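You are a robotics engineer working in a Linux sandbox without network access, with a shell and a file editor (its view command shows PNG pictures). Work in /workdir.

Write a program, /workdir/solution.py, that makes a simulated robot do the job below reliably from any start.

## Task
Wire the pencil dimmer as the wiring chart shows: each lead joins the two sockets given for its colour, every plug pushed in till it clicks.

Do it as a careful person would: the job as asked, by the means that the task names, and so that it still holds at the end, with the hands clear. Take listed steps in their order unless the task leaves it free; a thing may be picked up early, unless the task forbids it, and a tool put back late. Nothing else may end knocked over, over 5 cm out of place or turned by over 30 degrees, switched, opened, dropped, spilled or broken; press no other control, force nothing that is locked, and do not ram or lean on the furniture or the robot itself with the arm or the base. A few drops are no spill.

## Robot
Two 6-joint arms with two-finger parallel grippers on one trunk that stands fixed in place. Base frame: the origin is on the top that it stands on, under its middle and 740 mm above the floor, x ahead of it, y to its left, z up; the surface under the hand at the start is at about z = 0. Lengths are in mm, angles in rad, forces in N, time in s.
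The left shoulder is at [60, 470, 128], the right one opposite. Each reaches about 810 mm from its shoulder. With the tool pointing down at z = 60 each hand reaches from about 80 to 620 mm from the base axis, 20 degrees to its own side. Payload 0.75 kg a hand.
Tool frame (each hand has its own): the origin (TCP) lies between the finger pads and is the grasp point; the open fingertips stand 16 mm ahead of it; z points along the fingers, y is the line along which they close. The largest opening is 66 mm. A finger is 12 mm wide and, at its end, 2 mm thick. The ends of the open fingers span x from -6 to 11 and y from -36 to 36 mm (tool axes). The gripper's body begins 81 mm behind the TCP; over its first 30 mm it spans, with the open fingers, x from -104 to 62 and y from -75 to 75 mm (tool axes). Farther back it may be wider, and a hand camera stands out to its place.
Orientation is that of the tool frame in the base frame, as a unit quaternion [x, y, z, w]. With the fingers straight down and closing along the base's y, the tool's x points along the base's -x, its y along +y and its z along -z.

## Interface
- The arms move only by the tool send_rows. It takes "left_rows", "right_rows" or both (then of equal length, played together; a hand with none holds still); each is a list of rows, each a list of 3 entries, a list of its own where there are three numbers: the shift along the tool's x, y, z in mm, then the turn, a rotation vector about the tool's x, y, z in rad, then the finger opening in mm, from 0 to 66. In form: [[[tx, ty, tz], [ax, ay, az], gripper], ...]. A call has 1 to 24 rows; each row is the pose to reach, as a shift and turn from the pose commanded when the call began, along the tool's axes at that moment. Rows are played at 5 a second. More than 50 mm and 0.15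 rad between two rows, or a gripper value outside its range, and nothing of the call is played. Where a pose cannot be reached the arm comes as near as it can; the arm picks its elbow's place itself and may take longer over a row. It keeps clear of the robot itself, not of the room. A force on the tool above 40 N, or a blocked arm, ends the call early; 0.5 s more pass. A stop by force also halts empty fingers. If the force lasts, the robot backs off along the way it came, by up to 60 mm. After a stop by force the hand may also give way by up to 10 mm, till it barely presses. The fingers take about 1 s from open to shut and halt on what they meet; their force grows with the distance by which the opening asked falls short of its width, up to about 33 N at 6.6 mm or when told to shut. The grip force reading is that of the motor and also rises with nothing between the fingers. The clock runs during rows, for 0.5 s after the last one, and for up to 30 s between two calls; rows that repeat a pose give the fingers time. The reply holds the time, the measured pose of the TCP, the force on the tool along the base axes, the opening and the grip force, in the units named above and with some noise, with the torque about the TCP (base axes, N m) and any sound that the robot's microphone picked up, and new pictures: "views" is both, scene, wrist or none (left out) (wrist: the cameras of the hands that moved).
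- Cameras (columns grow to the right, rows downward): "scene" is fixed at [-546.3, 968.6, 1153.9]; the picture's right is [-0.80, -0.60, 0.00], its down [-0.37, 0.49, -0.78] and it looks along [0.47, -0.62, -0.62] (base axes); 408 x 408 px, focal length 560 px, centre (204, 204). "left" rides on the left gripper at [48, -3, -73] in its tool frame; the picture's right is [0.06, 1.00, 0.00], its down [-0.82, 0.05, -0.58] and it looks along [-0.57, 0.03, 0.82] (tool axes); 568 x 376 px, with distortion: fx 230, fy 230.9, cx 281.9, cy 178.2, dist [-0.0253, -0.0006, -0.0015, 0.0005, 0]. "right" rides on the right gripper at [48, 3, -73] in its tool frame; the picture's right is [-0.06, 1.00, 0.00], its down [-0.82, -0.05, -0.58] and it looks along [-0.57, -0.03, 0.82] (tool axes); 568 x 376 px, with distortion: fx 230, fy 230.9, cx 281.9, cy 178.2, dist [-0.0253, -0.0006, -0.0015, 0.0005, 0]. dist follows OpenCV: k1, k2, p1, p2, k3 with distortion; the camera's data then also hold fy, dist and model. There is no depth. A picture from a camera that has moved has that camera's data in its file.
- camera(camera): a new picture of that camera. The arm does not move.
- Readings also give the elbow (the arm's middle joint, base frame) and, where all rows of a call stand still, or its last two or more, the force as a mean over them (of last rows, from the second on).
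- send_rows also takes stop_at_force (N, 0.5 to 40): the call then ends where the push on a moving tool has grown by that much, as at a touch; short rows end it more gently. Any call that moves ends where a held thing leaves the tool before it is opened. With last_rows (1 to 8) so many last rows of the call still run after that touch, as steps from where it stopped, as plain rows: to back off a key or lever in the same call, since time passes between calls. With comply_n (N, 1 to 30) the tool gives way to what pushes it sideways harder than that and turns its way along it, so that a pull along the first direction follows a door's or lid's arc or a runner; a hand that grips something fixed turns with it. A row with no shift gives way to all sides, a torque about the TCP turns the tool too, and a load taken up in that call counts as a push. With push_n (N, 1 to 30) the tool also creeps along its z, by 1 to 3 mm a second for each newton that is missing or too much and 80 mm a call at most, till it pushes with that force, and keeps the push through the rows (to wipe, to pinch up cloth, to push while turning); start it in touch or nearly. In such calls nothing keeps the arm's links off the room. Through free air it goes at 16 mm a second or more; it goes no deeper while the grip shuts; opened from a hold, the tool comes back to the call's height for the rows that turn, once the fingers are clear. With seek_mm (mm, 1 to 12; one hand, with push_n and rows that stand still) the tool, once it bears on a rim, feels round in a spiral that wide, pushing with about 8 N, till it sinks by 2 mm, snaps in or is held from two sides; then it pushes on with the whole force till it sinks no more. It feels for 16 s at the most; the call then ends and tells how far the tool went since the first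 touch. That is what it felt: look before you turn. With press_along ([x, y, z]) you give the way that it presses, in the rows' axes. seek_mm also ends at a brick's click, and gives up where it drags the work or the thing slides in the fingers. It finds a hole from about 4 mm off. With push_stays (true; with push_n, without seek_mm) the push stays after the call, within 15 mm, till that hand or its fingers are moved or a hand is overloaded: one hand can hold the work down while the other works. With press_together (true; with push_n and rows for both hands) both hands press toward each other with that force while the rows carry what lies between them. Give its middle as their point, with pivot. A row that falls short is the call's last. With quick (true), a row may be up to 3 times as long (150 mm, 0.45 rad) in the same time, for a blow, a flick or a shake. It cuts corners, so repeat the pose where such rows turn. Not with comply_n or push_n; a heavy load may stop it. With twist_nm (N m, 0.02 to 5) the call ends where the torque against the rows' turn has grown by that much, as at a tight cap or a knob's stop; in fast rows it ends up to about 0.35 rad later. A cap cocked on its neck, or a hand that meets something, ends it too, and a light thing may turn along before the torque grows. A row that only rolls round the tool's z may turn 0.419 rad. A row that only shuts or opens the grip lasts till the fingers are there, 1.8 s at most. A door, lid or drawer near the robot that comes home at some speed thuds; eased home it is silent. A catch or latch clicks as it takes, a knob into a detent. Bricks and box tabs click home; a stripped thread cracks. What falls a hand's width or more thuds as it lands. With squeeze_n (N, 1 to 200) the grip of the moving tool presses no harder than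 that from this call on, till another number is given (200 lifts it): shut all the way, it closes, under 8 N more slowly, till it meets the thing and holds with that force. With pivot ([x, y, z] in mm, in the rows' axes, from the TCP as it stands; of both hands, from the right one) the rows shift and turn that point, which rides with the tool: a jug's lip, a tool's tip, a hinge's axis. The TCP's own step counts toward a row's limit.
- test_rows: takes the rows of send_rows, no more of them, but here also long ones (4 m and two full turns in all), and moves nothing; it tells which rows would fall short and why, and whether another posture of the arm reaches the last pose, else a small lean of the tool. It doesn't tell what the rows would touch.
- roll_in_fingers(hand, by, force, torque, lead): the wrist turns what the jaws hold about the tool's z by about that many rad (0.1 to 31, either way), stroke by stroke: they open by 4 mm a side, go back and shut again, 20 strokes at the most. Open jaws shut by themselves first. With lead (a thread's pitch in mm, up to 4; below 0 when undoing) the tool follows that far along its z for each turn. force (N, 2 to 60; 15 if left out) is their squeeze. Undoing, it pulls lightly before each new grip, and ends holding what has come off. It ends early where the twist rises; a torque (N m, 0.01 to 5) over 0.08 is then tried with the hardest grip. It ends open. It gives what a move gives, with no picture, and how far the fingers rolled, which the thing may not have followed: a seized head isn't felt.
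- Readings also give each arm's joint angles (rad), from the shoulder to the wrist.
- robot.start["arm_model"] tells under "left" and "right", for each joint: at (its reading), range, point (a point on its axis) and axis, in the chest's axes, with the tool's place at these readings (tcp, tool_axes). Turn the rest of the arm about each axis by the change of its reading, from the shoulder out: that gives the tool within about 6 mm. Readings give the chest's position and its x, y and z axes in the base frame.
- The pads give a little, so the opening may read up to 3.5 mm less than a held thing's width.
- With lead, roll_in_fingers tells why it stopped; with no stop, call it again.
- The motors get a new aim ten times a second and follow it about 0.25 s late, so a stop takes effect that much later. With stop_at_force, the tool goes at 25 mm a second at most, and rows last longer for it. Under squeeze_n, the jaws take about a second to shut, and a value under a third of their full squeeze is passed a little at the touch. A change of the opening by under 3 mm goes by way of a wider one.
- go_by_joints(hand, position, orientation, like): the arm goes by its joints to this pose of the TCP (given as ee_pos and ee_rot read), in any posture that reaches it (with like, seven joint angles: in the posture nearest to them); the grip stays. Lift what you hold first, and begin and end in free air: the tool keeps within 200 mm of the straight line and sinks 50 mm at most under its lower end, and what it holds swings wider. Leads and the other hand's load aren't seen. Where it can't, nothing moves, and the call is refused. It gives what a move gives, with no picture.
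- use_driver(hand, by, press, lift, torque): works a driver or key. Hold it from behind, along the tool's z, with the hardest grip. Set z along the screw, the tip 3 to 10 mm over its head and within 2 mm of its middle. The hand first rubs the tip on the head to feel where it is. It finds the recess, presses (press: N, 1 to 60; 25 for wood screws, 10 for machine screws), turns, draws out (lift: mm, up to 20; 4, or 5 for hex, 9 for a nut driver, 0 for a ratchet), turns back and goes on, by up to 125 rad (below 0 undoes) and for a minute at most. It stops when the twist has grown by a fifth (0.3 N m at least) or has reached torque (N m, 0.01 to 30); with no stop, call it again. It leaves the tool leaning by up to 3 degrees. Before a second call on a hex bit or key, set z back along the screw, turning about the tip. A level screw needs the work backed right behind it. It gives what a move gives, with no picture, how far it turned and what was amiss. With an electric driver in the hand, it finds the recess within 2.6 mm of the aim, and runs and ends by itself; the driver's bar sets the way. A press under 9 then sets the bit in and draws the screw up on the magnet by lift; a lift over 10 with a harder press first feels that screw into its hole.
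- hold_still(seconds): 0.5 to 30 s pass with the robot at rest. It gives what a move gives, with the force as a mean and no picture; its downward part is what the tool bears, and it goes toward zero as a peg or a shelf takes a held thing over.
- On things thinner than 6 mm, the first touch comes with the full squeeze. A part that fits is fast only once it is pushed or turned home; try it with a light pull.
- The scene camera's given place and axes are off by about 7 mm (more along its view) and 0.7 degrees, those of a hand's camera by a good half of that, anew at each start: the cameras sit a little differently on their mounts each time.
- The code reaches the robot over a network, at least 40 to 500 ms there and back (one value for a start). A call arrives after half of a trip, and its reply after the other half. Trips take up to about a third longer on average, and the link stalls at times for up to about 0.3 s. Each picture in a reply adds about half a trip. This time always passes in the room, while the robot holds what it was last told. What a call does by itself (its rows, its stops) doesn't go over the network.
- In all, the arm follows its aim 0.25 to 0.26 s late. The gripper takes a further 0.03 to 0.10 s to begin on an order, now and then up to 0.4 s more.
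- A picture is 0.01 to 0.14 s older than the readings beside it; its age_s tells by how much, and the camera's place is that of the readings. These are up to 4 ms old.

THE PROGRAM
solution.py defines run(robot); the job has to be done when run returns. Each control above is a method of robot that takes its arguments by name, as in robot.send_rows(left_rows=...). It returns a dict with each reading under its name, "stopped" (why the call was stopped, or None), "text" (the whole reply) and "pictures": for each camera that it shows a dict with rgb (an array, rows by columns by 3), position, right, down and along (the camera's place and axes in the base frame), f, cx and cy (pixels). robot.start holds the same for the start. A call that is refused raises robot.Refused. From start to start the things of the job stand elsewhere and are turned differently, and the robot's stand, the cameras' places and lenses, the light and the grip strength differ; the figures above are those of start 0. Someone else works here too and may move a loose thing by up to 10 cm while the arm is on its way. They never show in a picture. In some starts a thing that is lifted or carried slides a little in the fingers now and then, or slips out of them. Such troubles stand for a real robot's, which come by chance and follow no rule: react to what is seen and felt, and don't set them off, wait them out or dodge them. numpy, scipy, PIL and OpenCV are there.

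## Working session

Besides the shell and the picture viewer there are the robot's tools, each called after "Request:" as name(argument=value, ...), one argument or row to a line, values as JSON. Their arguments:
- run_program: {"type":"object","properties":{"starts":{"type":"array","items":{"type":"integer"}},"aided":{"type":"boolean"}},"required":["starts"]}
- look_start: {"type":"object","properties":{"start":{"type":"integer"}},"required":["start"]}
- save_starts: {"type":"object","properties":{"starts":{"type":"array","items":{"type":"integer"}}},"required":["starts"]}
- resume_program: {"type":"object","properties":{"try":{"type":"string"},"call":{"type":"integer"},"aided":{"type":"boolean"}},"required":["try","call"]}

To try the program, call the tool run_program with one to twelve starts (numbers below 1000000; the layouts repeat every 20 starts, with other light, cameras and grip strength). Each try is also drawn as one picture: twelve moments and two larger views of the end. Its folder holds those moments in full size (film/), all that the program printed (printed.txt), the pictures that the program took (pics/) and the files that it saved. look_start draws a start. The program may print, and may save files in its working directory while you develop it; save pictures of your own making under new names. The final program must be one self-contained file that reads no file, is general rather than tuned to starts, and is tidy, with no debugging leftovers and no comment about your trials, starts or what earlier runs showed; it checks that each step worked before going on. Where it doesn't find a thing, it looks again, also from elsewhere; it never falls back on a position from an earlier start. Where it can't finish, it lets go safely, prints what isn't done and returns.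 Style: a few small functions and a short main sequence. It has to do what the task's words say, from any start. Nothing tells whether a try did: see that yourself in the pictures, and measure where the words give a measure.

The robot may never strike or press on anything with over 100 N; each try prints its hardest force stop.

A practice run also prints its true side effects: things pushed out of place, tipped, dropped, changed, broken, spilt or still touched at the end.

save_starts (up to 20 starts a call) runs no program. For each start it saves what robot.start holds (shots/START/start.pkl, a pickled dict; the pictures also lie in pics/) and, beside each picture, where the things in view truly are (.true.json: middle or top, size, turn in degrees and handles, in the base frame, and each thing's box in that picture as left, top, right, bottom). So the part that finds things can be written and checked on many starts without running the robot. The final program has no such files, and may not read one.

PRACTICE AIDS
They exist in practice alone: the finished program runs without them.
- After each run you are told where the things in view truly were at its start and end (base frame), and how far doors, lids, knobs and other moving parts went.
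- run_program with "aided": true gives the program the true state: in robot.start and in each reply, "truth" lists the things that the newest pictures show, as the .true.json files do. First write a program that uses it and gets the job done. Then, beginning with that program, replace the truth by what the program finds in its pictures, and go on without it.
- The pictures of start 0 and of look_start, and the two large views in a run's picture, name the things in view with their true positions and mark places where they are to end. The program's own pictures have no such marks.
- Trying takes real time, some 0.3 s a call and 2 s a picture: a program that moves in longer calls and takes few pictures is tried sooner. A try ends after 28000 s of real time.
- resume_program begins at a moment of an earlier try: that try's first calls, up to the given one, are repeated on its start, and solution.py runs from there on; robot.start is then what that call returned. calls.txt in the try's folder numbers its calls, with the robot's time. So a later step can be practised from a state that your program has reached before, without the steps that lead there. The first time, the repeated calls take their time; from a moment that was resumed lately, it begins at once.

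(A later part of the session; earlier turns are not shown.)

```bash
cd /workdir; ls; ls src dev runs; cat src/a_arm.py
```

```text
dev
pics
runs
shots
solution.py
src
start0
tmp
dev:
aid.py
base.py
cal1.py
cal2.py
col1.py
e1.py
e2.py
e3.py
e4.py
e5.py
fake.py
fin1.py
fin2.py
geo1.py
geo2.py
geo3.py
ins.py
lib.py
logs.py
mk.py
mk2.py
show.py

runs:
002_start1
003_start0
004_start0
004_start17
004_start3
005_start0
006_start0
007_start0
008_start0
009_start0
010_start0
010_start13
010_start5
010_start6
011_start6
012_start6

src:
a_arm.py
b_see.py
c_job.py
debug.py
x1.py
x2.py
"""Wires the pencil dimmer with two arms.

Places are in mm in the panel's frame: its origin is the middle of the panel's top, its axes run like the base's.
"""
import itertools

import cv2
import numpy as np
from scipy.spatial.transform import Rotation

UP = np.array([0., 0., 1.])

# The arms.
SHOULDER = {'left': np.array([60., 470., 128.]), 'right': np.array([60., -470., 128.])}
UPPER_ARM, FOREARM, WRIST_TO_TCP = np.array([59.55, 0., 300.]), 300., 199.8
LIMITS = np.array([[-3.054, 3.054], [-1.815, 1.221], [.3, 3.106], [-3.054, 3.054], [0., 2.199], [-3.054, 3.054]])
STICTION = np.array([.003, .012, .009, .004, .005, .004])
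STIFFNESS = np.array([150., 220, 230, 150, 150, 150])
FINGER = np.array([[5, 0, 0], [-5, 0, 0], [-39, 2, -78], [-39, 80, -78], [15, 70, -45], [15, 16, -45], [6, 2, 0]])
HAND_WEIGHT, HAND_MIDDLE = 7., [-15, 0, 95]

# What each arm learns from its pictures, and how far off each value may be beforehand.
ZERO, SAG, PLAY, CAMERA_SHIFT, CAMERA_TURN, PANEL_PLACE, PANEL_TURN = map(slice, (0, 6, 12, 18, 21, 24, 27), (6, 12, 18, 21, 24, 27, 30))
SPREAD = np.r_[[.03] * 3, [.05] * 3, 1e-6, .004, .008, [.02] * 3, [.0015] * 3, [.005] * 3, [4] * 3, [.007] * 3, 60, 60, 2, .006, .006, .1]

# The kit.
SOCKETS = np.array([[x, y, 0.] for x in (32, -32) for y in (150, 90, 30, -30, -90, -150)])
RED_SOCKETS = np.isin(np.arange(12), (0, 5))


class Setback(Exception):
    """A step has not worked."""


# ---------------------------------------------------------------- geometry

def unit(v):
    return v / np.linalg.norm(v, axis=-1, keepdims=True)


def rotation(vector):
    return cv2.Rodrigues(np.asarray(vector, float))[0]


def rotation_vector(matrix):
    return Rotation.from_matrix(matrix).as_rotvec()


def links(side, q):
    """Elbow, wrist, hand axes and joint axes in the base frame."""
    waist = rotation([0, 0, q[0]])
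    elbow = SHOULDER[side] + waist @ rotation([0, q[1], 0]) @ UPPER_ARM
    forearm = waist @ rotation([0, q[1] + q[2], 0]) @ rotation([0, 0, q[3]])
    hand = forearm @ rotation([0, q[4], 0]) @ rotation([0, 0, q[5]])
    axes = np.array([UP, waist[:, 1], waist[:, 1], forearm[:, 2], forearm[:, 1], hand[:, 2]])
    return elbow, elbow + FOREARM * forearm[:, 2], hand, axes


def forward(side, q):
    _, wrist, hand, _ = links(side, q)
    return wrist + WRIST_TO_TCP * hand[:, 2], hand


def inverse(side, place, axes):
    wrist = place - WRIST_TO_TCP * axes[:, 2] - SHOULDER[side]
    upper, crank = np.linalg.norm(UPPER_ARM), np.arctan2(UPPER_ARM[0], UPPER_ARM[2])
    bend = np.arccos(np.clip((wrist @ wrist - upper ** 2 - FOREARM ** 2) / (2 * upper * FOREARM), -1, 1))
    waist = np.arctan2(wrist[1], wrist[0])
    lean = np.arctan2(np.hypot(*wrist[:2]), wrist[2]) - np.arctan2(FOREARM * np.sin(bend), upper + FOREARM * np.cos(bend))
    m = (rotation([0, 0, waist]) @ rotation([0, lean + bend, 0])).T @ axes
    return np.array([waist, lean - crank, bend + crank,
                     np.arctan2(m[1, 2], m[0, 2]), np.arccos(np.clip(m[2, 2], -1, 1)), np.arctan2(m[2, 1], -m[2, 0])])


def levers(side, q, point):
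    """Each joint's lever (m) for a downward force on a point of the hand, given from the wrist."""
    elbow, wrist, hand, axes = links(side, q)
    pivots = np.array([SHOULDER[side], SHOULDER[side], elbow, wrist, wrist, wrist])
    return np.sum(np.cross(UP, wrist + hand @ point - pivots) * axes, axis=1) / 1000


def slack(q):
    """How far a posture is from the nearest joint limit."""
    return min((q - LIMITS[:, 0]).min(), (LIMITS[:, 1] - q).min())


# ---------------------------------------------------------------- pictures

class View:
    """A picture with its camera's place and axes."""

    def __init__(self, picture, place, axes):
        self.rgb, self.place, self.axes = picture['rgb'], place, axes
        self.lens = np.array([[picture['f'], 0, picture['cx']], [0, picture.get('fy', picture['f']), picture['cy']], [0, 0, 1.]])
        self.dist = np.array(picture.get('dist', np.zeros(5)), float)

    def pixels(self, points):
        seen = (np.asarray(points, float) - self.place) @ self.axes
        x, y = (np.clip(seen[..., i] / np.maximum(seen[..., 2], 1e-3), -2, 2) for i in (0, 1))
        k1, k2, p1, p2, k3 = self.dist
        r = x * x + y * y
        gain = 1 + r * (k1 + r * (k2 + r * k3)) + 2 * p1 * y + 2 * p2 * x
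        return np.stack([x * gain + p2 * r, y * gain + p1 * r], -1) * self.lens.diagonal()[:2] + self.lens[:2, 2]

    def rays(self, pixels):
        flat = cv2.undistortPoints(np.array(pixels, float).reshape(-1, 1, 2), self.lens, self.dist)[:, 0]
        return unit(np.c_[flat, np.ones(len(flat))]) @ self.axes.T

    def on_level(self, pixels, z):
        rays = self.rays(pixels)
        return self.place + rays * (z - self.place[2]) / np.minimum(rays[:, 2:], -1e-3)

    def sample(self, points, image=None):
        return cv2.remap(self.rgb if image is None else image, self.pixels(points).astype(np.float32), None, cv2.INTER_LINEAR)


def outlines(mask):
    return cv2.findContours(mask.astype(np.uint8), cv2.RETR_LIST, cv2.CHAIN_APPROX_NONE)[0]


def find_discs(view):
    """Column, row and redness of whatever looks like an empty socket."""
    green = view.rgb[..., 1].astype(np.float32)
    paper = cv2.morphologyEx(cv2.GaussianBlur(green, (0, 0), 1), cv2.MORPH_CLOSE, np.ones((55, 55)))
    dark = (cv2.resize(green / (paper + 1), None, fx=2, fy=2) < .66).astype(np.uint8)
    for outline in outlines(dark):
        if cv2.contourArea(outline) < 700:
            cv2.drawContours(dark, [outline], -1, 1, -1)
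    discs = []
    for outline in outlines(cv2.morphologyEx(dark, cv2.MORPH_OPEN, cv2.getStructuringElement(cv2.MORPH_ELLIPSE, (9, 9)))):
        if 100 < cv2.contourArea(outline) < 12000:
            rim = view.on_level((outline[:, 0] + .5) / 2 - .5, 0)[:, :2].astype(np.float32)
            (x, y), (short, long), _ = cv2.fitEllipse(rim)
            if max(12, .7 * long) < short and long < 23 and abs(cv2.contourArea(rim) / (np.pi * short * long / 4) - 1) < .025:
                r, g, _ = view.sample([[[x + dx, y + dy, 0] for dx in (-4, 4) for dy in (-4, 4)]])[0].mean(0)
                discs.append([*view.pixels([x, y, 0]), r > 1.5 * g])
    return np.array(discs).reshape(-1, 3)


def find_sockets(view, doubt):
    """Places and pixels of the sockets in a view that may be off by `doubt` mm."""
    discs = find_discs(view)
    if not len(discs):
        return [], []
    seen, grid = view.on_level(discs[:, :2], 0) @ [1, 1j, 0], SOCKETS @ [1, 1j, 0]
    trials = [seen]
    for (a, b), (i, j) in itertools.product(itertools.combinations(seen, 2), itertools.permutations(grid, 2)):
        turn = (i - j) / (a - b + 1e-9)
        if abs(i - a) < doubt and abs(abs(turn) - 1) < .15 and abs(np.angle(turn)) < .3:
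            trials.append((seen - a) * turn + i)
    gaps = abs(grid[:, None] - np.array(trials)[:, None]) + 99 * (RED_SOCKETS[:, None] != discs[:, 2])
    scores = np.exp(-(gaps.min(2) / 8) ** 2).sum(1)
    scores[0] += 1.5
    gaps = gaps[scores.argmax()]
    found = gaps.min(1) < 10
    return SOCKETS[found], discs[gaps.argmin(1)[found], :2]


def fingertip_corners(views):
    """Pixels of the four corners of the open fingertips, which alone are dark in every view."""
    origin = np.array([130, 70])
    grey = np.max([cv2.GaussianBlur(v.rgb.mean(2, dtype=np.float32), (0, 0), .6) for v in views], 0)
    grey = cv2.resize(grey[origin[1]:230, origin[0]:440], None, fx=4, fy=4)
    fingers = sorted(outlines(grey < np.percentile(grey, [8, 70]).mean()), key=cv2.contourArea)[-2:]
    fingers = sorted(((f[:, 0] + .5) / 4 - .5 + origin for f in fingers), key=lambda f: f[:, 0].mean())
    corners = []
    for rim, inward in zip(fingers, (1, -1)):
        rim = np.roll(rim, 250 - np.argmax(rim @ [inward, -1]), 0)[:500]
        along = np.linalg.norm(rim - rim[250], axis=1) * np.sign((rim - rim[250]) @ [inward, 1])
        edges = []
        for low, high in ((26, 48), (3, 15), (-30, -6)):
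            dx, dy, x, y = cv2.fitLine(rim[(low < along) & (along < high)].astype(np.float32), cv2.DIST_HUBER, 0, .01, .01).ravel()
            edges.append(np.cross([x, y, 1], [dx, dy, 0]))
        corners += [c[:2] / c[2] for c in np.cross(edges[:2], edges[1:])]
    return np.array(corners)


# ---------------------------------------------------------------- arms

class Arm:
    """An arm that calibrates itself against the sockets. Its hand's place is the middle of the fingertips."""

    def __init__(self, robot, side):
        self.robot, self.side, self.sign = robot, side, 1 if side == 'left' else -1
        self.read(robot.start)
        self.aim, self.opening, self.droop = self.q, 66., np.zeros(6)
        self.held = None
        self.model, self.doubt = np.zeros(len(SPREAD)), np.diag(SPREAD ** 2)
        self.model[PANEL_PLACE] = 335, -95, 36
        picture = robot.start['pictures'][side]
        place, axes = forward(side, self.q)
        self.mount = axes.T @ (picture['position'] - place)
        self.mount_axes = axes.T @ np.transpose([picture['right'], picture['down'], picture['along']])
        self.tips = np.array([2.75, 0, 16]) - self.mount
        self.learn(picture, 150)

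    def read(self, reply):
        axes = Rotation.from_quat(reply[self.side + '_ee_rot']).as_matrix()
        self.q = inverse(self.side, np.array(reply[self.side + '_ee_pos']), axes)
        self.width = reply[self.side + '_grip_width']

    def joint_errors(self, q, model):
        return model[ZERO] + model[SAG] * HAND_WEIGHT * levers(self.side, q, HAND_MIDDLE) + model[PLAY]

    def eye(self, model):
        """The camera's true place and the hand's true axes."""
        place, axes = forward(self.side, self.q + self.joint_errors(self.q, model))
        to_panel = rotation(model[PANEL_TURN]).T
        return to_panel @ (place + axes @ (self.mount + model[CAMERA_SHIFT]) - model[PANEL_PLACE]), to_panel @ axes

    def hand(self):
        place, axes = self.eye(self.model)
        return place + axes @ self.tips, axes

    def joints(self, place, axes):
        """The joint readings at which the hand truly has this pose."""
        to_base = rotation(self.model[PANEL_TURN])
        tcp = place - axes @ (self.tips + self.mount + self.model[CAMERA_SHIFT])
        q = inverse(self.side, to_base @ tcp + self.model[PANEL_PLACE], to_base @ axes)
        return q - self.joint_errors(q - self.model[ZERO], self.model)

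    def view(self, picture, model):
        place, axes = self.eye(model)
        return View(picture, place, axes @ rotation(model[CAMERA_TURN]) @ self.mount_axes)

    def learn(self, picture, doubt):
        """Updates the model from the sockets in a picture (iterated Kalman filter)."""
        sockets, pixels = find_sockets(self.view(picture, self.model), doubt)
        if not len(sockets):
            return
        self.model[PLAY] *= .7
        self.doubt[PLAY] *= .7
        self.doubt[:, PLAY] *= .7
        self.doubt[PLAY, PLAY] += np.diag(.5 * SPREAD[PLAY] ** 2)
        model = self.model
        for step in range(5):
            trials = [model, *(model + np.diag(SPREAD / 1000))]
            miss, *others = [(self.view(picture, m).pixels(sockets) - pixels).ravel() for m in trials]
            slope = (others - miss).T * 1000 / SPREAD
            noise = .06 + np.repeat((miss.reshape(-1, 2) ** 2).sum(1), 2) if step > 1 else np.ones(len(miss))
            gain = self.doubt @ slope.T @ np.linalg.inv(slope @ self.doubt @ slope.T + np.diag(noise))
            model = self.model + gain @ (slope @ (model - self.model) - miss)
        self.model, self.doubt = model, self.doubt - gain @ slope @ self.doubt
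        self.doubt = (self.doubt + self.doubt.T) / 2

    def look(self, doubt=28):
        picture = self.robot.camera(camera=self.side)['pictures'][self.side]
        axes = np.transpose([picture['right'], picture['down'], picture['along']]) @ self.mount_axes.T
        self.q = inverse(self.side, picture['position'] - axes @ self.mount, axes)
        self.learn(picture, doubt)
        view = self.view(picture, self.model)
        view.free = self.past_fingers(view)
        return view

    def past_fingers(self, view):
        """1 for each pixel that the fingers leave free."""
        place, axes = self.hand()
        free = np.ones(view.rgb.shape[:2], np.uint8)
        for side in (1, -1):
            corners = (FINGER + [0, self.width / 2, 0]) * [1, side, 1]
            cv2.fillPoly(free, [view.pixels(place + corners @ axes.T).astype(np.int32)], 0)
        return free

    def calibrate(self):
        """Looks at the sockets from several sides, then measures where the fingertips are."""
        views = []
        for place, heading, tilt in (([-20, 100, 150], 0, -5), ([-20, 100, 110], 70, 0), ([-90, 100, 90], 10, 30),
                                     ([0, 150, 90], -20, -25), ([0, 190, 90], -80, -40)):
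            self.go_near(np.multiply(place, [1, self.sign, 1]), self.leaning(heading, tilt))
            views.append(self.look(28 if views else 150))
        rays = views[-1].rays(fingertip_corners(views)) @ self.hand()[1]
        rays /= rays[:, 2:]
        self.tips = rays.mean(0) * self.width / (rays[2:, 1] - rays[:2, 1]).mean()

    def leaning(self, heading, tilt):
        """Hand axes with the fingers tilted from straight down toward a heading: 0 degrees is ahead, 90 the other arm's side."""
        return rotation([0, 0, -self.sign * np.radians(heading)]) @ rotation([0, np.pi - np.radians(tilt), 0])

    def park(self):
        swing({self: inverse(self.side, np.array([260., self.sign * 300, 220]), self.leaning(20, 10))})

    def go(self, place, axes):
        return swing({self: self.joints(place, axes)})

    def go_near(self, place, axes):
        """Goes to a pose, or as near to it as the arm reaches with ease."""
        homeward = unit((SHOULDER[self.side] - self.model[PANEL_PLACE] - place) * [1, 1, 0])
        places = (place + way * homeward for way in range(0, 200, 10))
        self.go(next((p for p in places if slack(self.joints(p, axes)) > .15), place), axes)

    def nudge(self, place, axes, touching=False):
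        """A fine move: each joint is aimed past its goal by what friction and weight take."""
        goal = self.joints(place, axes)
        way = np.clip((goal - self.q) / .002, -1, 1)
        reply = swing({self: goal + self.droop + STICTION * way})
        if not touching:
            self.droop = np.clip(self.droop + .4 * (abs(way) == 1) * np.clip(goal - self.q, -.008, .008), -.025, .025)
        return reply

    def press(self, place, axes, force):
        """Aims at a pose and loads each joint so that the fingertips push straight down."""
        goal = self.joints(place, axes)
        way = np.sign(goal - self.joints(place + UP, axes))
        load = force * levers(self.side, goal, [0, 0, WRIST_TO_TCP + 14]) / STIFFNESS
        return swing({self: goal + self.droop + STICTION * way + load})

    def grip(self, opening):
        self.opening = opening
        play({self: [self.aim]})

    def rise(self, height):
        place, axes = self.hand()
        if place[2] < height - 20:
            self.go_near(np.r_[place[:2], height], axes)

    def settle(self):
        """Makes the commanded pose the measured one, so that it is known again after a stop."""
        now = self.robot.hold_still(seconds=.5)
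        self.read(now)
        self.robot.go_by_joints(hand=self.side, position=now[self.side + '_ee_pos'], orientation=now[self.side + '_ee_rot'],
                                like=now[self.side + '_joint angles'])
        self.aim = self.q


def rows_for(arm, start, path):
    place, axes = forward(arm.side, start)
    poses = (forward(arm.side, q) for q in path)
    return [[(axes.T @ (p - place)).tolist(), rotation_vector(axes.T @ a).tolist(), float(arm.opening)] for p, a in poses]


def play(paths, **options):
    """Sends one or both arms through lists of postures."""
    rows = {arm.side + '_rows': rows_for(arm, arm.aim, path) for arm, path in paths.items()}
    reply = next(iter(paths)).robot.send_rows(**rows, **options)
    for arm, path in paths.items():
        arm.read(reply)
        arm.aim = arm.q if reply['stopped'] else path[-1]
    return reply


def swing(goals):
    """Moves one or both arms to postures, all joints evenly."""
    if min(map(slack, goals.values())) < .01:
        raise Setback('a pose is out of reach')
    count = 1
    for arm, goal in goals.items():
        fine = np.linspace(arm.aim, goal, 11)
        for a, b in zip(fine, fine[1:]):
            shift, turn, _ = rows_for(arm, a, [b])[0]
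            count = max(count, int(10 * max(np.linalg.norm(shift) / 40, np.linalg.norm(turn) / .125, abs(b - a).max() / .25)) + 1)
    paths = {arm: np.linspace(arm.aim, goal, count + 1)[1:] for arm, goal in goals.items()}
    for part in np.array_split(np.arange(count), (count + 19) // 20):
        reply = play({arm: path[part] for arm, path in paths.items()})
        if reply['stopped']:
            raise Setback(reply['stopped'])
    return reply
```

```bash
cd /workdir; cat src/b_see.py; cat src/c_job.py
```

```text
# ---------------------------------------------------------------- plugs

# Hue, its tolerance and the least saturation of each colour.
PAINTS = {'red': (0, 9, .42), 'orange': (22, 7, .55), 'yellow': (45, 7, .58), 'green': (128, 30, .33), 'blue': (223, 10, .42), 'black': None}

# Half of a plug's outline: way from its middle toward the tip, radius, outward normal (the same two parts).
OUTLINE = np.array([[9.5, 4.2, 1, 0], [7, 6.2, 0, 1], [2, 6.2, 0, 1], [-3, 6.2, 0, 1], [-8, 6.2, 0, 1], [-14, 6.2, 0, 1],
                    [-19, 5.1, -.5, .87], [-21, 3.9, -.9, .44], [-24, 2.9, 0, 1], [-28, 2.3, 0, 1],
                    [14, 2, 0, 1], [20, 2, 0, 1], [25.3, .7, 1, 0]])
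OUTLINE = np.r_[OUTLINE, OUTLINE * [1, -1, 1, -1]]
IS_PIN, IS_RIM = OUTLINE[:, 0] > 10, OUTLINE[:, 0] == 9.5
TO_TIP, PIN_LENGTH = 25.5, 16.
CHART_FOOT, CHART_LEAN = 172., np.radians(28)


def likeness(rgb, colour):
    """How much each pixel has this colour, from 0 to 1."""
    hue, saturation, value = cv2.split(cv2.cvtColor(rgb.astype(np.float32) / 255, cv2.COLOR_RGB2HSV))
    if colour == 'black':
        return np.clip((.55 - value) / .15, 0, 1) * np.clip((.12 - saturation * value) / .05, 0, 1)
    middle, tolerance, least = PAINTS[colour]
    return np.clip(2 - abs((hue - middle + 180) % 360 - 180) / tolerance, 0, 1) * np.clip((saturation - least) / .2 + .5, 0, 1) * (value > .12)


def features(view, colour):
    rgb = cv2.GaussianBlur(view.rgb.astype(np.float32), (0, 0), .7)
    return np.dstack([np.sqrt(rgb), likeness(rgb, colour) * view.free])


def agreement(scores, count):
    return np.sqrt(np.sort(np.maximum(scores, 0), 0)[-count:]).mean(0) ** 2


def outline_match(view, image, middles, axes, margin):
    """How well plugs at these poses fit a view: their colour `margin` inside the outline, another one outside."""
    sight = unit(middles - view.place)
    side = unit(np.cross(axes, sight))
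    slant = np.sum(axes * sight, 1, keepdims=True)
    along = OUTLINE[:, 0] + 4.5 * IS_RIM * abs(slant) / np.sqrt(1.01 - slant ** 2)
    inside, outside = (view.sample(middles[:, None] + (along + step * OUTLINE[:, 2])[..., None] * axes[:, None]
                                   + (OUTLINE[:, 1] + step * OUTLINE[:, 3])[:, None] * side[:, None], image)
                       for step in (-np.minimum(margin, abs(OUTLINE[:, 1])), margin))
    contrast = np.linalg.norm((inside - outside)[..., :3], axis=2)
    body, pin = inside[:, ~IS_PIN, 3].mean(1), inside[:, IS_PIN, 3].mean(1)
    return (body * (1 + np.mean(contrast / (contrast + 3), 1) * 2) - outside[..., 3].mean(1) - .3 * pin) / 2


def find_plug(views, colour, middle, reach, axis, sway, shun=(), witnesses=3):
    """Middle, axis and score of the best plug within `reach` of a place and about `sway` of an axis."""
    dice = np.random.default_rng(0)
    images = [features(view, colour) for view in views]
    middles = middle + dice.uniform(-1, 1, (int(np.prod(np.ones(3) * reach) / 6000) + 2, 1000, 3)) * reach
    middles = middles[agreement([v.sample(middles, i[..., 3].copy()) for v, i in zip(views, images)], 2) > .2 + .3 * (witnesses == 2)]
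    for place in shun:
        middles = middles[np.linalg.norm(middles - place, axis=1) > 25]
    if not len(middles):
        return middle, axis, 0
    middles = dice.choice(middles, 12000 if np.max(sway) > .5 else 2000)
    axes = unit(axis + dice.normal(size=middles.shape) * sway)
    for step in np.geomspace(3, .12, 10):
        scores = agreement([outline_match(v, i, middles, axes, .6 + .8 * step) for v, i in zip(views, images)], witnesses)
        best = np.argsort(-scores)[:25]
        found = middles[best[0]], axes[best[0]], scores[best[0]]
        jitter = dice.normal(size=(2, 600, 3)) * step * (np.arange(600) >= 25)[:, None]
        middles, axes = middles[np.tile(best, 24)] + jitter[0], unit(axes[np.tile(best, 24)] + jitter[1] * min(.06, np.max(sway)))
    return found


def read_chart(view):
    """The two sockets of each colour, from the twelve dots of the chart's diagram; None if they are not all plain."""
    up, left = np.mgrid[20:230:1.5, 330:-150:-1.5]
    flat = view.sample(np.dstack([CHART_FOOT + up * np.sin(CHART_LEAN), left, up * np.cos(CHART_LEAN)]),
                       np.where(view.free[..., None], view.rgb, 255).astype(np.uint8))
    paints = [likeness(flat, colour).astype(np.float32) for colour in PAINTS]
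    dots = np.array([cv2.blur(p, (6, 6)) - cv2.blur(p, (21, 21)) for p in paints])
    any_dot, best = dots.max(0), (0,)
    for scale, turn in itertools.product(np.arange(.85, 1.16, .02), np.arange(-.09, .1, .03)):
        grid = np.array([35 * column + 37j * row for row in (-.5, .5) for column in np.arange(-2.5, 3)]) * scale * np.exp(1j * turn)
        rows, columns = np.round([grid.imag, grid.real]).astype(int)
        total = sum(np.roll(any_dot, (-r, -c), (0, 1)) for r, c in zip(rows, columns))
        if total.max() > best[0]:
            r, c = np.unravel_index(total.argmax(), total.shape)
            best = total.max(), dots[:, (rows + r) % total.shape[0], (columns + c) % total.shape[1]]
    if best[0] and best[1].max(0).min() > .3:
        wiring = {colour: np.flatnonzero(best[1].argmax(0) == k).tolist() for k, colour in enumerate(PAINTS)}
        if all(len(sockets) == 2 for sockets in wiring.values()):
            return wiring


# ---------------------------------------------------------------- room for the hands

# Blocks: middle x and y, half sizes, top. Table, board and panel; the panel's parts and the bins beside the board.
FLOORS = [(0, 0, 900, 900, -36), (0, 0, 150, 410, -24), (0, 0, 120, 180, 0)]
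PARTS = [(-78, 120, 12, 18, 16), (-78, 0, 8, 50, 15), (-78, -120, 4, 26, 12), (78, 0, 18, 150, 30),
         (0, 600, 200, 187, 45), (0, -600, 200, 187, 45)]
HAND = np.array([[x, side * y, z] for side in (1, -1) for x, y, z in (
    (0, 15, -6), (11, 0, -25), (11, 23, -25), (-16, 23, -25), (16, 0, -50), (16, 17, -50), (16, 33, -50), (-27, 33, -50),
    (22, 0, -78), (22, 20, -78), (22, 36, -78), (-39, 36, -78), (15, 25, -97), (15, 50, -97), (15, 75, -97), (15, 75, -135),
    (-42, 0, -97), (-42, 40, -97), (-42, 75, -97), (-42, 75, -135), (40, 12, -86), (56, 12, -86), (59, 12, -108),
    (35, 25, -140), (35, 25, -180), (35, 25, -230), (-35, 25, -230), (-75, 21, -100), (-107, 0, -112), (-107, 21, -112))], float)


def floor_under(place):
    return max(top for x, y, dx, dy, top in FLOORS if abs(place[0] - x) < dx and abs(place[1] - y) < dy)


def clearance(place, axes, seated):
    """The least distance of a hand in this pose from the kit, the seated plugs, the chart and the camera's pole."""
    points = place + HAND @ axes.T
    blocks = np.array(FLOORS + PARTS + [(*SOCKETS[s, :2], 6, 6, 56) for s in seated])[:, None]
    from_blocks = np.maximum((abs(points[:, :2] - blocks[..., :2]) - blocks[..., 2:4]).max(2), points[:, 2] - blocks[..., 4])
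    from_chart = (CHART_FOOT - points[:, 0]) * np.cos(CHART_LEAN) + points[:, 2] * np.sin(CHART_LEAN)
    return min(from_blocks.min(), from_chart.min() - 5, points[:, 0].min() + 300)


def grasp_axes(axis, below, angle):
    """Hand axes with the fingers at an angle (degrees) to a plug, the camera on the side `below`."""
    below, angle = unit(below - axis * (below @ axis)), np.radians(angle)
    x, z = np.sin(angle) * axis + np.cos(angle) * below, np.cos(angle) * axis - np.sin(angle) * below
    return np.column_stack([x, np.cross(z, x), z])


# ---------------------------------------------------------------- the job

HANGING_PLACE = np.array([-110., 60, 330])
BY_WIRE, WIRE_HOLD = 'by its wire', 65.
NARROW, WIDE = 28., 66.
PLAIN = .5


def grip_angle(arm):
    _, axis = arm.held
    return np.degrees(np.arctan2(axis[0], axis[2]))


def serves(arm, socket):
    return arm.sign * SOCKETS[socket, 1] > 0


class Job:
    """One hand lifts a lead by a plug, the other takes the end that hangs down, then the plugs go in one by one."""

    def __init__(self, robot):
        self.robot, self.arms = robot, (Arm(robot, 'left'), Arm(robot, 'right'))
        self.seated, self.survey, self.misses = set(), [], []

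    def other(self, arm):
        return self.arms[arm is self.arms[0]]

    def calibrate(self):
        for arm in self.arms:
            self.other(arm).park()
            arm.calibrate()
        arm.park()

    def read_wiring(self):
        for place, arm in itertools.product(([100, 130, 175], [60, 100, 190], [110, 60, 160]), self.arms):
            arm.go_near(np.array(place), arm.leaning(20, 52))
            wiring = read_chart(arm.look())
            arm.park()
            if wiring:
                return wiring
        raise Setback('the chart cannot be read')

    def look_around(self):
        self.survey = []
        for arm in self.arms:
            for x, y, tilt in ((40, 250, 15), (-10, 150, 15), (-65, 260, 15), (-100, 140, 10), (-130, 260, 0), (-160, 130, -5)):
                arm.go_near(np.array([x, arm.sign * y, 175]), arm.leaning(0, tilt))
                self.survey.append(arm.look())
            arm.park()

    def look_at(self, arm, target, heading, tilt):
        axes = arm.leaning(heading, tilt)
        place = target - 65 * axes @ unit(arm.tips)
        while clearance(place, axes, self.seated) < 30 and place[2] < 150:
            place = place + 10 * UP
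        arm.go_near(place, axes)
        return arm.look()

    def plan_pick(self, middle, axis, sockets):
        """Merit, arm, place and axes of the best grip on a lying plug; a flat grip can go into a socket as it is."""
        plans = []
        for arm, angle, flip in itertools.product(self.arms, (48, 54, 75, 90, 110), (1, -1)):
            axes = grasp_axes(axis, UP, angle) * [flip, flip, 1]
            place = middle - 3 * axis
            place[2] = max(place[2] - 4, floor_under(place) + 4.5)
            room = min(clearance(place, axes, self.seated), 7, 50 * min(slack(arm.joints(place + z * UP, axes)) for z in (0, 90)))
            usable = angle < 60 and flip == 1 and any(serves(arm, s) for s in sockets)
            plans.append((room + 2 * usable - abs(angle - (48 if usable else 90)) / 50 + arm.sign * middle[1] / 500, arm, place, axes))
        return max(plans, key=lambda plan: plan[0])

    def pick_up(self, colour, sockets):
        if not self.survey:
            self.look_around()
        plugs = []
        for _ in range(2):
            plugs.append(find_plug(self.survey, colour, np.array([-50, 0, 0]), [220, 440, 33], np.zeros(3), [1, 1, .25],
                                   self.misses + [plug[0] for plug in plugs], 2))
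        middle, axis, score = max(plugs, key=lambda p: self.plan_pick(*p[:2], sockets)[0] + 30 * min(p[2], .85 * plugs[0][2]) - p[0][0] / 100)
        if score < .2:
            self.misses = []
            raise Setback(f'no {colour} plug is in sight')
        self.misses = [*self.misses[-1:], middle]
        arm = self.plan_pick(middle, axis, sockets)[1]
        arm.go_near(np.r_[min(middle[0], 20), middle[1], 140], arm.leaning(70, 10))
        views = [self.look_at(arm, middle, heading, 10) for heading in (70, -30)]
        middle, axis, score = find_plug(views, colour, middle, 18, np.zeros(3), [1, 1, .3])
        merit, chosen, place, axes = self.plan_pick(middle, axis, sockets)
        if score < PLAIN or merit < -3:
            raise Setback(f'no {colour} plug can be gripped there')
        if chosen is not arm:
            arm.rise(140)
            arm.park()
            arm = chosen
        arm.opening = NARROW
        arm.go_near(np.r_[min(place[0], 20), place[1], 130], axes)
        arm.go(place + 45 * UP, axes)
        if find_plug([arm.look()], colour, middle, 5, axis, .05)[2] < PLAIN:
            raise Setback(f'the {colour} plug has moved')
        for height in (22, 10, 3, 0):
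            arm.nudge(place + height * UP, axes, touching=height < 5)
        self.shut(arm, middle, axis)
        self.misses = []

    def shut(self, arm, middle, axis):
        arm.grip(0)
        place, axes = arm.hand()
        arm.held = (middle - place) @ axes * [1, 0, 1], unit(axis @ axes * [1, 0, 1])
        if not 8 < arm.width < 14:
            raise Setback('the fingers have missed the plug')

    def hang(self, arm):
        """Lifts a lead clear of everything and returns where its free end should hang."""
        self.other(arm).rise(140)
        self.other(arm).park()
        arm.rise(130)
        x, y, z = arm.hand()[0]
        if z < 280:
            arm.go_near(np.array([min(x, 30), y, 320]), arm.leaning(70, 48))
        arm.go(HANGING_PLACE, arm.leaning(50, 48))
        return arm.hand()[0] + [28, 0, -230]

    def present(self, arm, socket):
        """Holds the plug that hangs from the gripped wire out to the other hand and returns its place."""
        arm.go(np.array([-120, SOCKETS[socket, 1] + 125 * arm.sign, 160]), arm.leaning(60, 72))
        return arm.hand()[0] - WIRE_HOLD * UP

    def take(self, arm, colour, middle, by_wire):
        """Grips a hanging plug, or the wire just above it."""
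        arm.opening = WIDE
        arm.go_near(middle + [-110, 70 * arm.sign, 50], arm.leaning(20, 40))
        views = [self.look_at(arm, middle, heading, 40) for heading in (20, 75)]
        middle, axis, score = find_plug(views, colour, middle, 45, -UP, .12)
        if score < PLAIN:
            raise Setback(f'no {colour} plug hangs there')
        back = -arm.leaning(50, 90)[:, 2]
        arm.go(middle + 28 * back + 5 * UP, arm.leaning(50, 53))
        middle, axis, score = find_plug(views + [arm.look()], colour, middle, 4, axis, .04)
        axes = arm.leaning(50, 72) if by_wire else grasp_axes(axis, back, 52)
        place = middle - (WIRE_HOLD if by_wire else 6) * axis + 5 * axes[:, 2]
        for way in (14, 3, 0):
            arm.nudge(place + way * back, axes)
        if by_wire:
            arm.grip(0)
            arm.held = BY_WIRE
        else:
            self.shut(arm, middle, axis)

    def move_both(self, poses):
        """Moves both hands together; one that is up high first steps aside."""
        for arm in self.arms:
            if arm.hand()[0][2] > 280:
                arm.go(HANGING_PLACE + [0, 130 * arm.sign, -90], arm.leaning(45, 48))
        swing({arm: arm.joints(*pose) for arm, pose in poses.items()})

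    def let_go(self, arm):
        other = self.other(arm)
        if other.held and arm.held is not BY_WIRE:
            self.move_both({a: (np.array([-110, 60 + 85 * a.sign, 190]), a.leaning(50, 50)) for a in self.arms})
            self.move_both({other: (HANGING_PLACE, other.leaning(50, 48)),
                            arm: (HANGING_PLACE + [10, 50 * arm.sign, -205], arm.leaning(50, 65))})
        arm.held = None
        arm.grip(WIDE)
        place, axes = arm.hand()
        arm.go_near(place - 70 * axes[:, 2], axes)

    def socket_pose(self, arm, socket, middle, axis):
        """The roomiest pose of a hand in which a plug, given in the hand's axes, stands upright with its tip on the socket."""
        def pose(heading):
            axes = arm.leaning(heading, np.degrees(np.arctan2(axis[0], axis[2])))
            return SOCKETS[socket] - axes @ (middle + TO_TIP * axis), axes

        def merit(heading):
            place, axes = pose(heading)
            ease = min(slack(arm.joints(place + z * UP, axes)) for z in (-PIN_LENGTH, 60))
            return min(clearance(place - PIN_LENGTH * UP, axes, self.seated - {socket}), 13, 40 * ease) - abs(heading - 30) / 25
        return pose(max(range(0, 91, 5), key=merit))

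    def insert(self, arm, colour, socket):
        other = self.other(arm)
        place, axes = self.socket_pose(arm, socket, *arm.held)
        self.move_both({arm: (place + 85 * UP, axes), other: (SOCKETS[socket] + [-10, 130 * other.sign, 150], other.leaning(60, 50))})
        arm.go(place + 28 * UP, axes)
        views = [other.look(), arm.look()]
        place, axes = arm.hand()
        middle, axis, score = find_plug(views, colour, place + axes @ arm.held[0], 8, axes @ arm.held[1], .15)
        if score < PLAIN:
            self.let_go(arm)
            raise Setback(f'the {colour} plug has shifted in the fingers')
        arm.held = (middle - place) @ axes, axis @ axes
        if not self.usable(arm):
            return
        place, axes = self.socket_pose(arm, socket, *arm.held)
        self.push_home(arm, self.enter(arm, place, axes), axes)
        self.seated.add(socket)
        arm.held = None
        swing({arm: arm.q})
        arm.grip(NARROW)
        arm.go(place - 55 * axes[:, 2], axes)
        arm.go_near(place - 70 * axes[:, 2] + 70 * UP, axes)

    def enter(self, arm, place, axes):
        """Feels for the hole with light touches and returns the place at which the pin went in."""
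        ahead = unit(axes[:, 2] * [1, 1, 0])
        arm.nudge(place + 15 * UP, axes)
        for forth, aside in ((0, 0), (2.5, 0), (-2.5, 0), (0, 2.5), (0, -2.5)):
            spot = place + forth * ahead + aside * axes[:, 1]
            for height in (8, 4, 2):
                arm.nudge(spot + height * UP, axes)
            for depth, force in ((2, 0), (6, 2), (9, 3)):
                arm.press(spot - depth * UP, axes, force)
            if arm.hand()[0][2] < spot[2] - 5.5:
                return spot
        raise Setback('the pin does not find the hole')

    def push_home(self, arm, place, axes):
        ahead = unit(axes[:, 2] * [1, 1, 0])
        for force, forth in ((5, 0), (9, 0), (12, 0), (15, 0), (15, -1.5), (15, 1.5), (19, 0), (19, -2.5), (19, 2.5), (22, 0)):
            if 'snap' in arm.press(place - PIN_LENGTH * UP + forth * ahead, axes, force)['text']:
                return
        self.pull_out(arm, place, axes)
        raise Setback('the plug does not click')

    def pull_out(self, arm, place, axes):
        for force in (5, 10, 14, 18, 22):
            arm.press(place - 5 * UP, axes, -force)
            if arm.hand()[0][2] > place[2] - 7:
                break

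    def unplug(self, socket):
        """Takes a lead by its seated plug again, so that the loose end can be hung up."""
        arm = next(a for a in self.arms if serves(a, socket))
        axis = np.array([np.sin(.87), 0, np.cos(.87)])
        place, axes = self.socket_pose(arm, socket, 6 * axis - 4 * UP, axis)
        self.other(arm).park()
        arm.opening = NARROW
        arm.go(place - 40 * axes[:, 2] + 80 * UP, axes)
        arm.go(place - 40 * axes[:, 2], axes)
        arm.look()
        for way in (25, 10, 2, 0):
            arm.nudge(place - PIN_LENGTH * UP - way * axes[:, 2], axes)
        self.shut(arm, SOCKETS[socket] + (TO_TIP - PIN_LENGTH) * UP, -UP)
        self.pull_out(arm, place, axes)
        self.seated.remove(socket)

    def usable(self, arm):
        return arm.held is not BY_WIRE and 30 < grip_angle(arm) < 61 and -4 < arm.held[0] @ arm.held[1] < 15

    def step(self, colour, sockets):
        """Does the next thing that a lead needs, going by what the hands hold."""
        empty = [s for s in sockets if s not in self.seated]
        holders = [arm for arm in self.arms if arm.held]
        ready = {arm: s for s in empty for arm in holders if serves(arm, s) and self.usable(arm)}
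        spare = [arm for arm in holders if arm not in ready and (arm.held is not BY_WIRE or len(holders) > len(empty))]
        if not holders and len(empty) == 2:
            self.pick_up(colour, sockets)
        elif not holders:
            self.unplug(*self.seated.intersection(sockets))
        elif len(holders) < len(empty):
            taker = self.other(holders[0])
            self.take(taker, colour, self.hang(holders[0]), not any(serves(taker, s) for s in sockets))
        elif spare:
            self.let_go(spare[0])
        elif ready:
            self.insert(*[(arm, colour, s) for arm, s in ready.items()][0])
        else:
            self.take(self.other(holders[0]), colour, self.present(holders[0], empty[0]), False)

    def recover(self):
        self.survey = []
        for arm in self.arms:
            arm.settle()
            if arm.held and not (.2 < arm.width < 6 if arm.held is BY_WIRE else 8 < arm.width < 14):
                arm.held = None
            if not arm.held:
                arm.grip(max(arm.opening, NARROW))
        for arm in self.arms:
            arm.rise(130)
            if not arm.held:
                arm.opening = WIDE
                arm.park()

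    def wire(self, colour, sockets):
        for _ in range(25):
            try:
                self.step(colour, sockets)
            except Setback as setback:
                print(colour, setback)
                self.recover()
            if self.seated.issuperset(sockets):
                break
        for arm in self.arms:
            arm.opening = WIDE
            arm.park()


def awkwardness(sockets):
    """Back row first, and last the leads at the panel's ends, which the hands have to pass over."""
    x, y, _ = SOCKETS[sockets].mean(0)
    return abs(y) > 100, -x, y


def run(robot):
    job = Job(robot)
    job.calibrate()
    wiring = job.read_wiring()
    for colour in sorted(wiring, key=lambda c: awkwardness(wiring[c])):
        job.wire(colour, wiring[colour])
```

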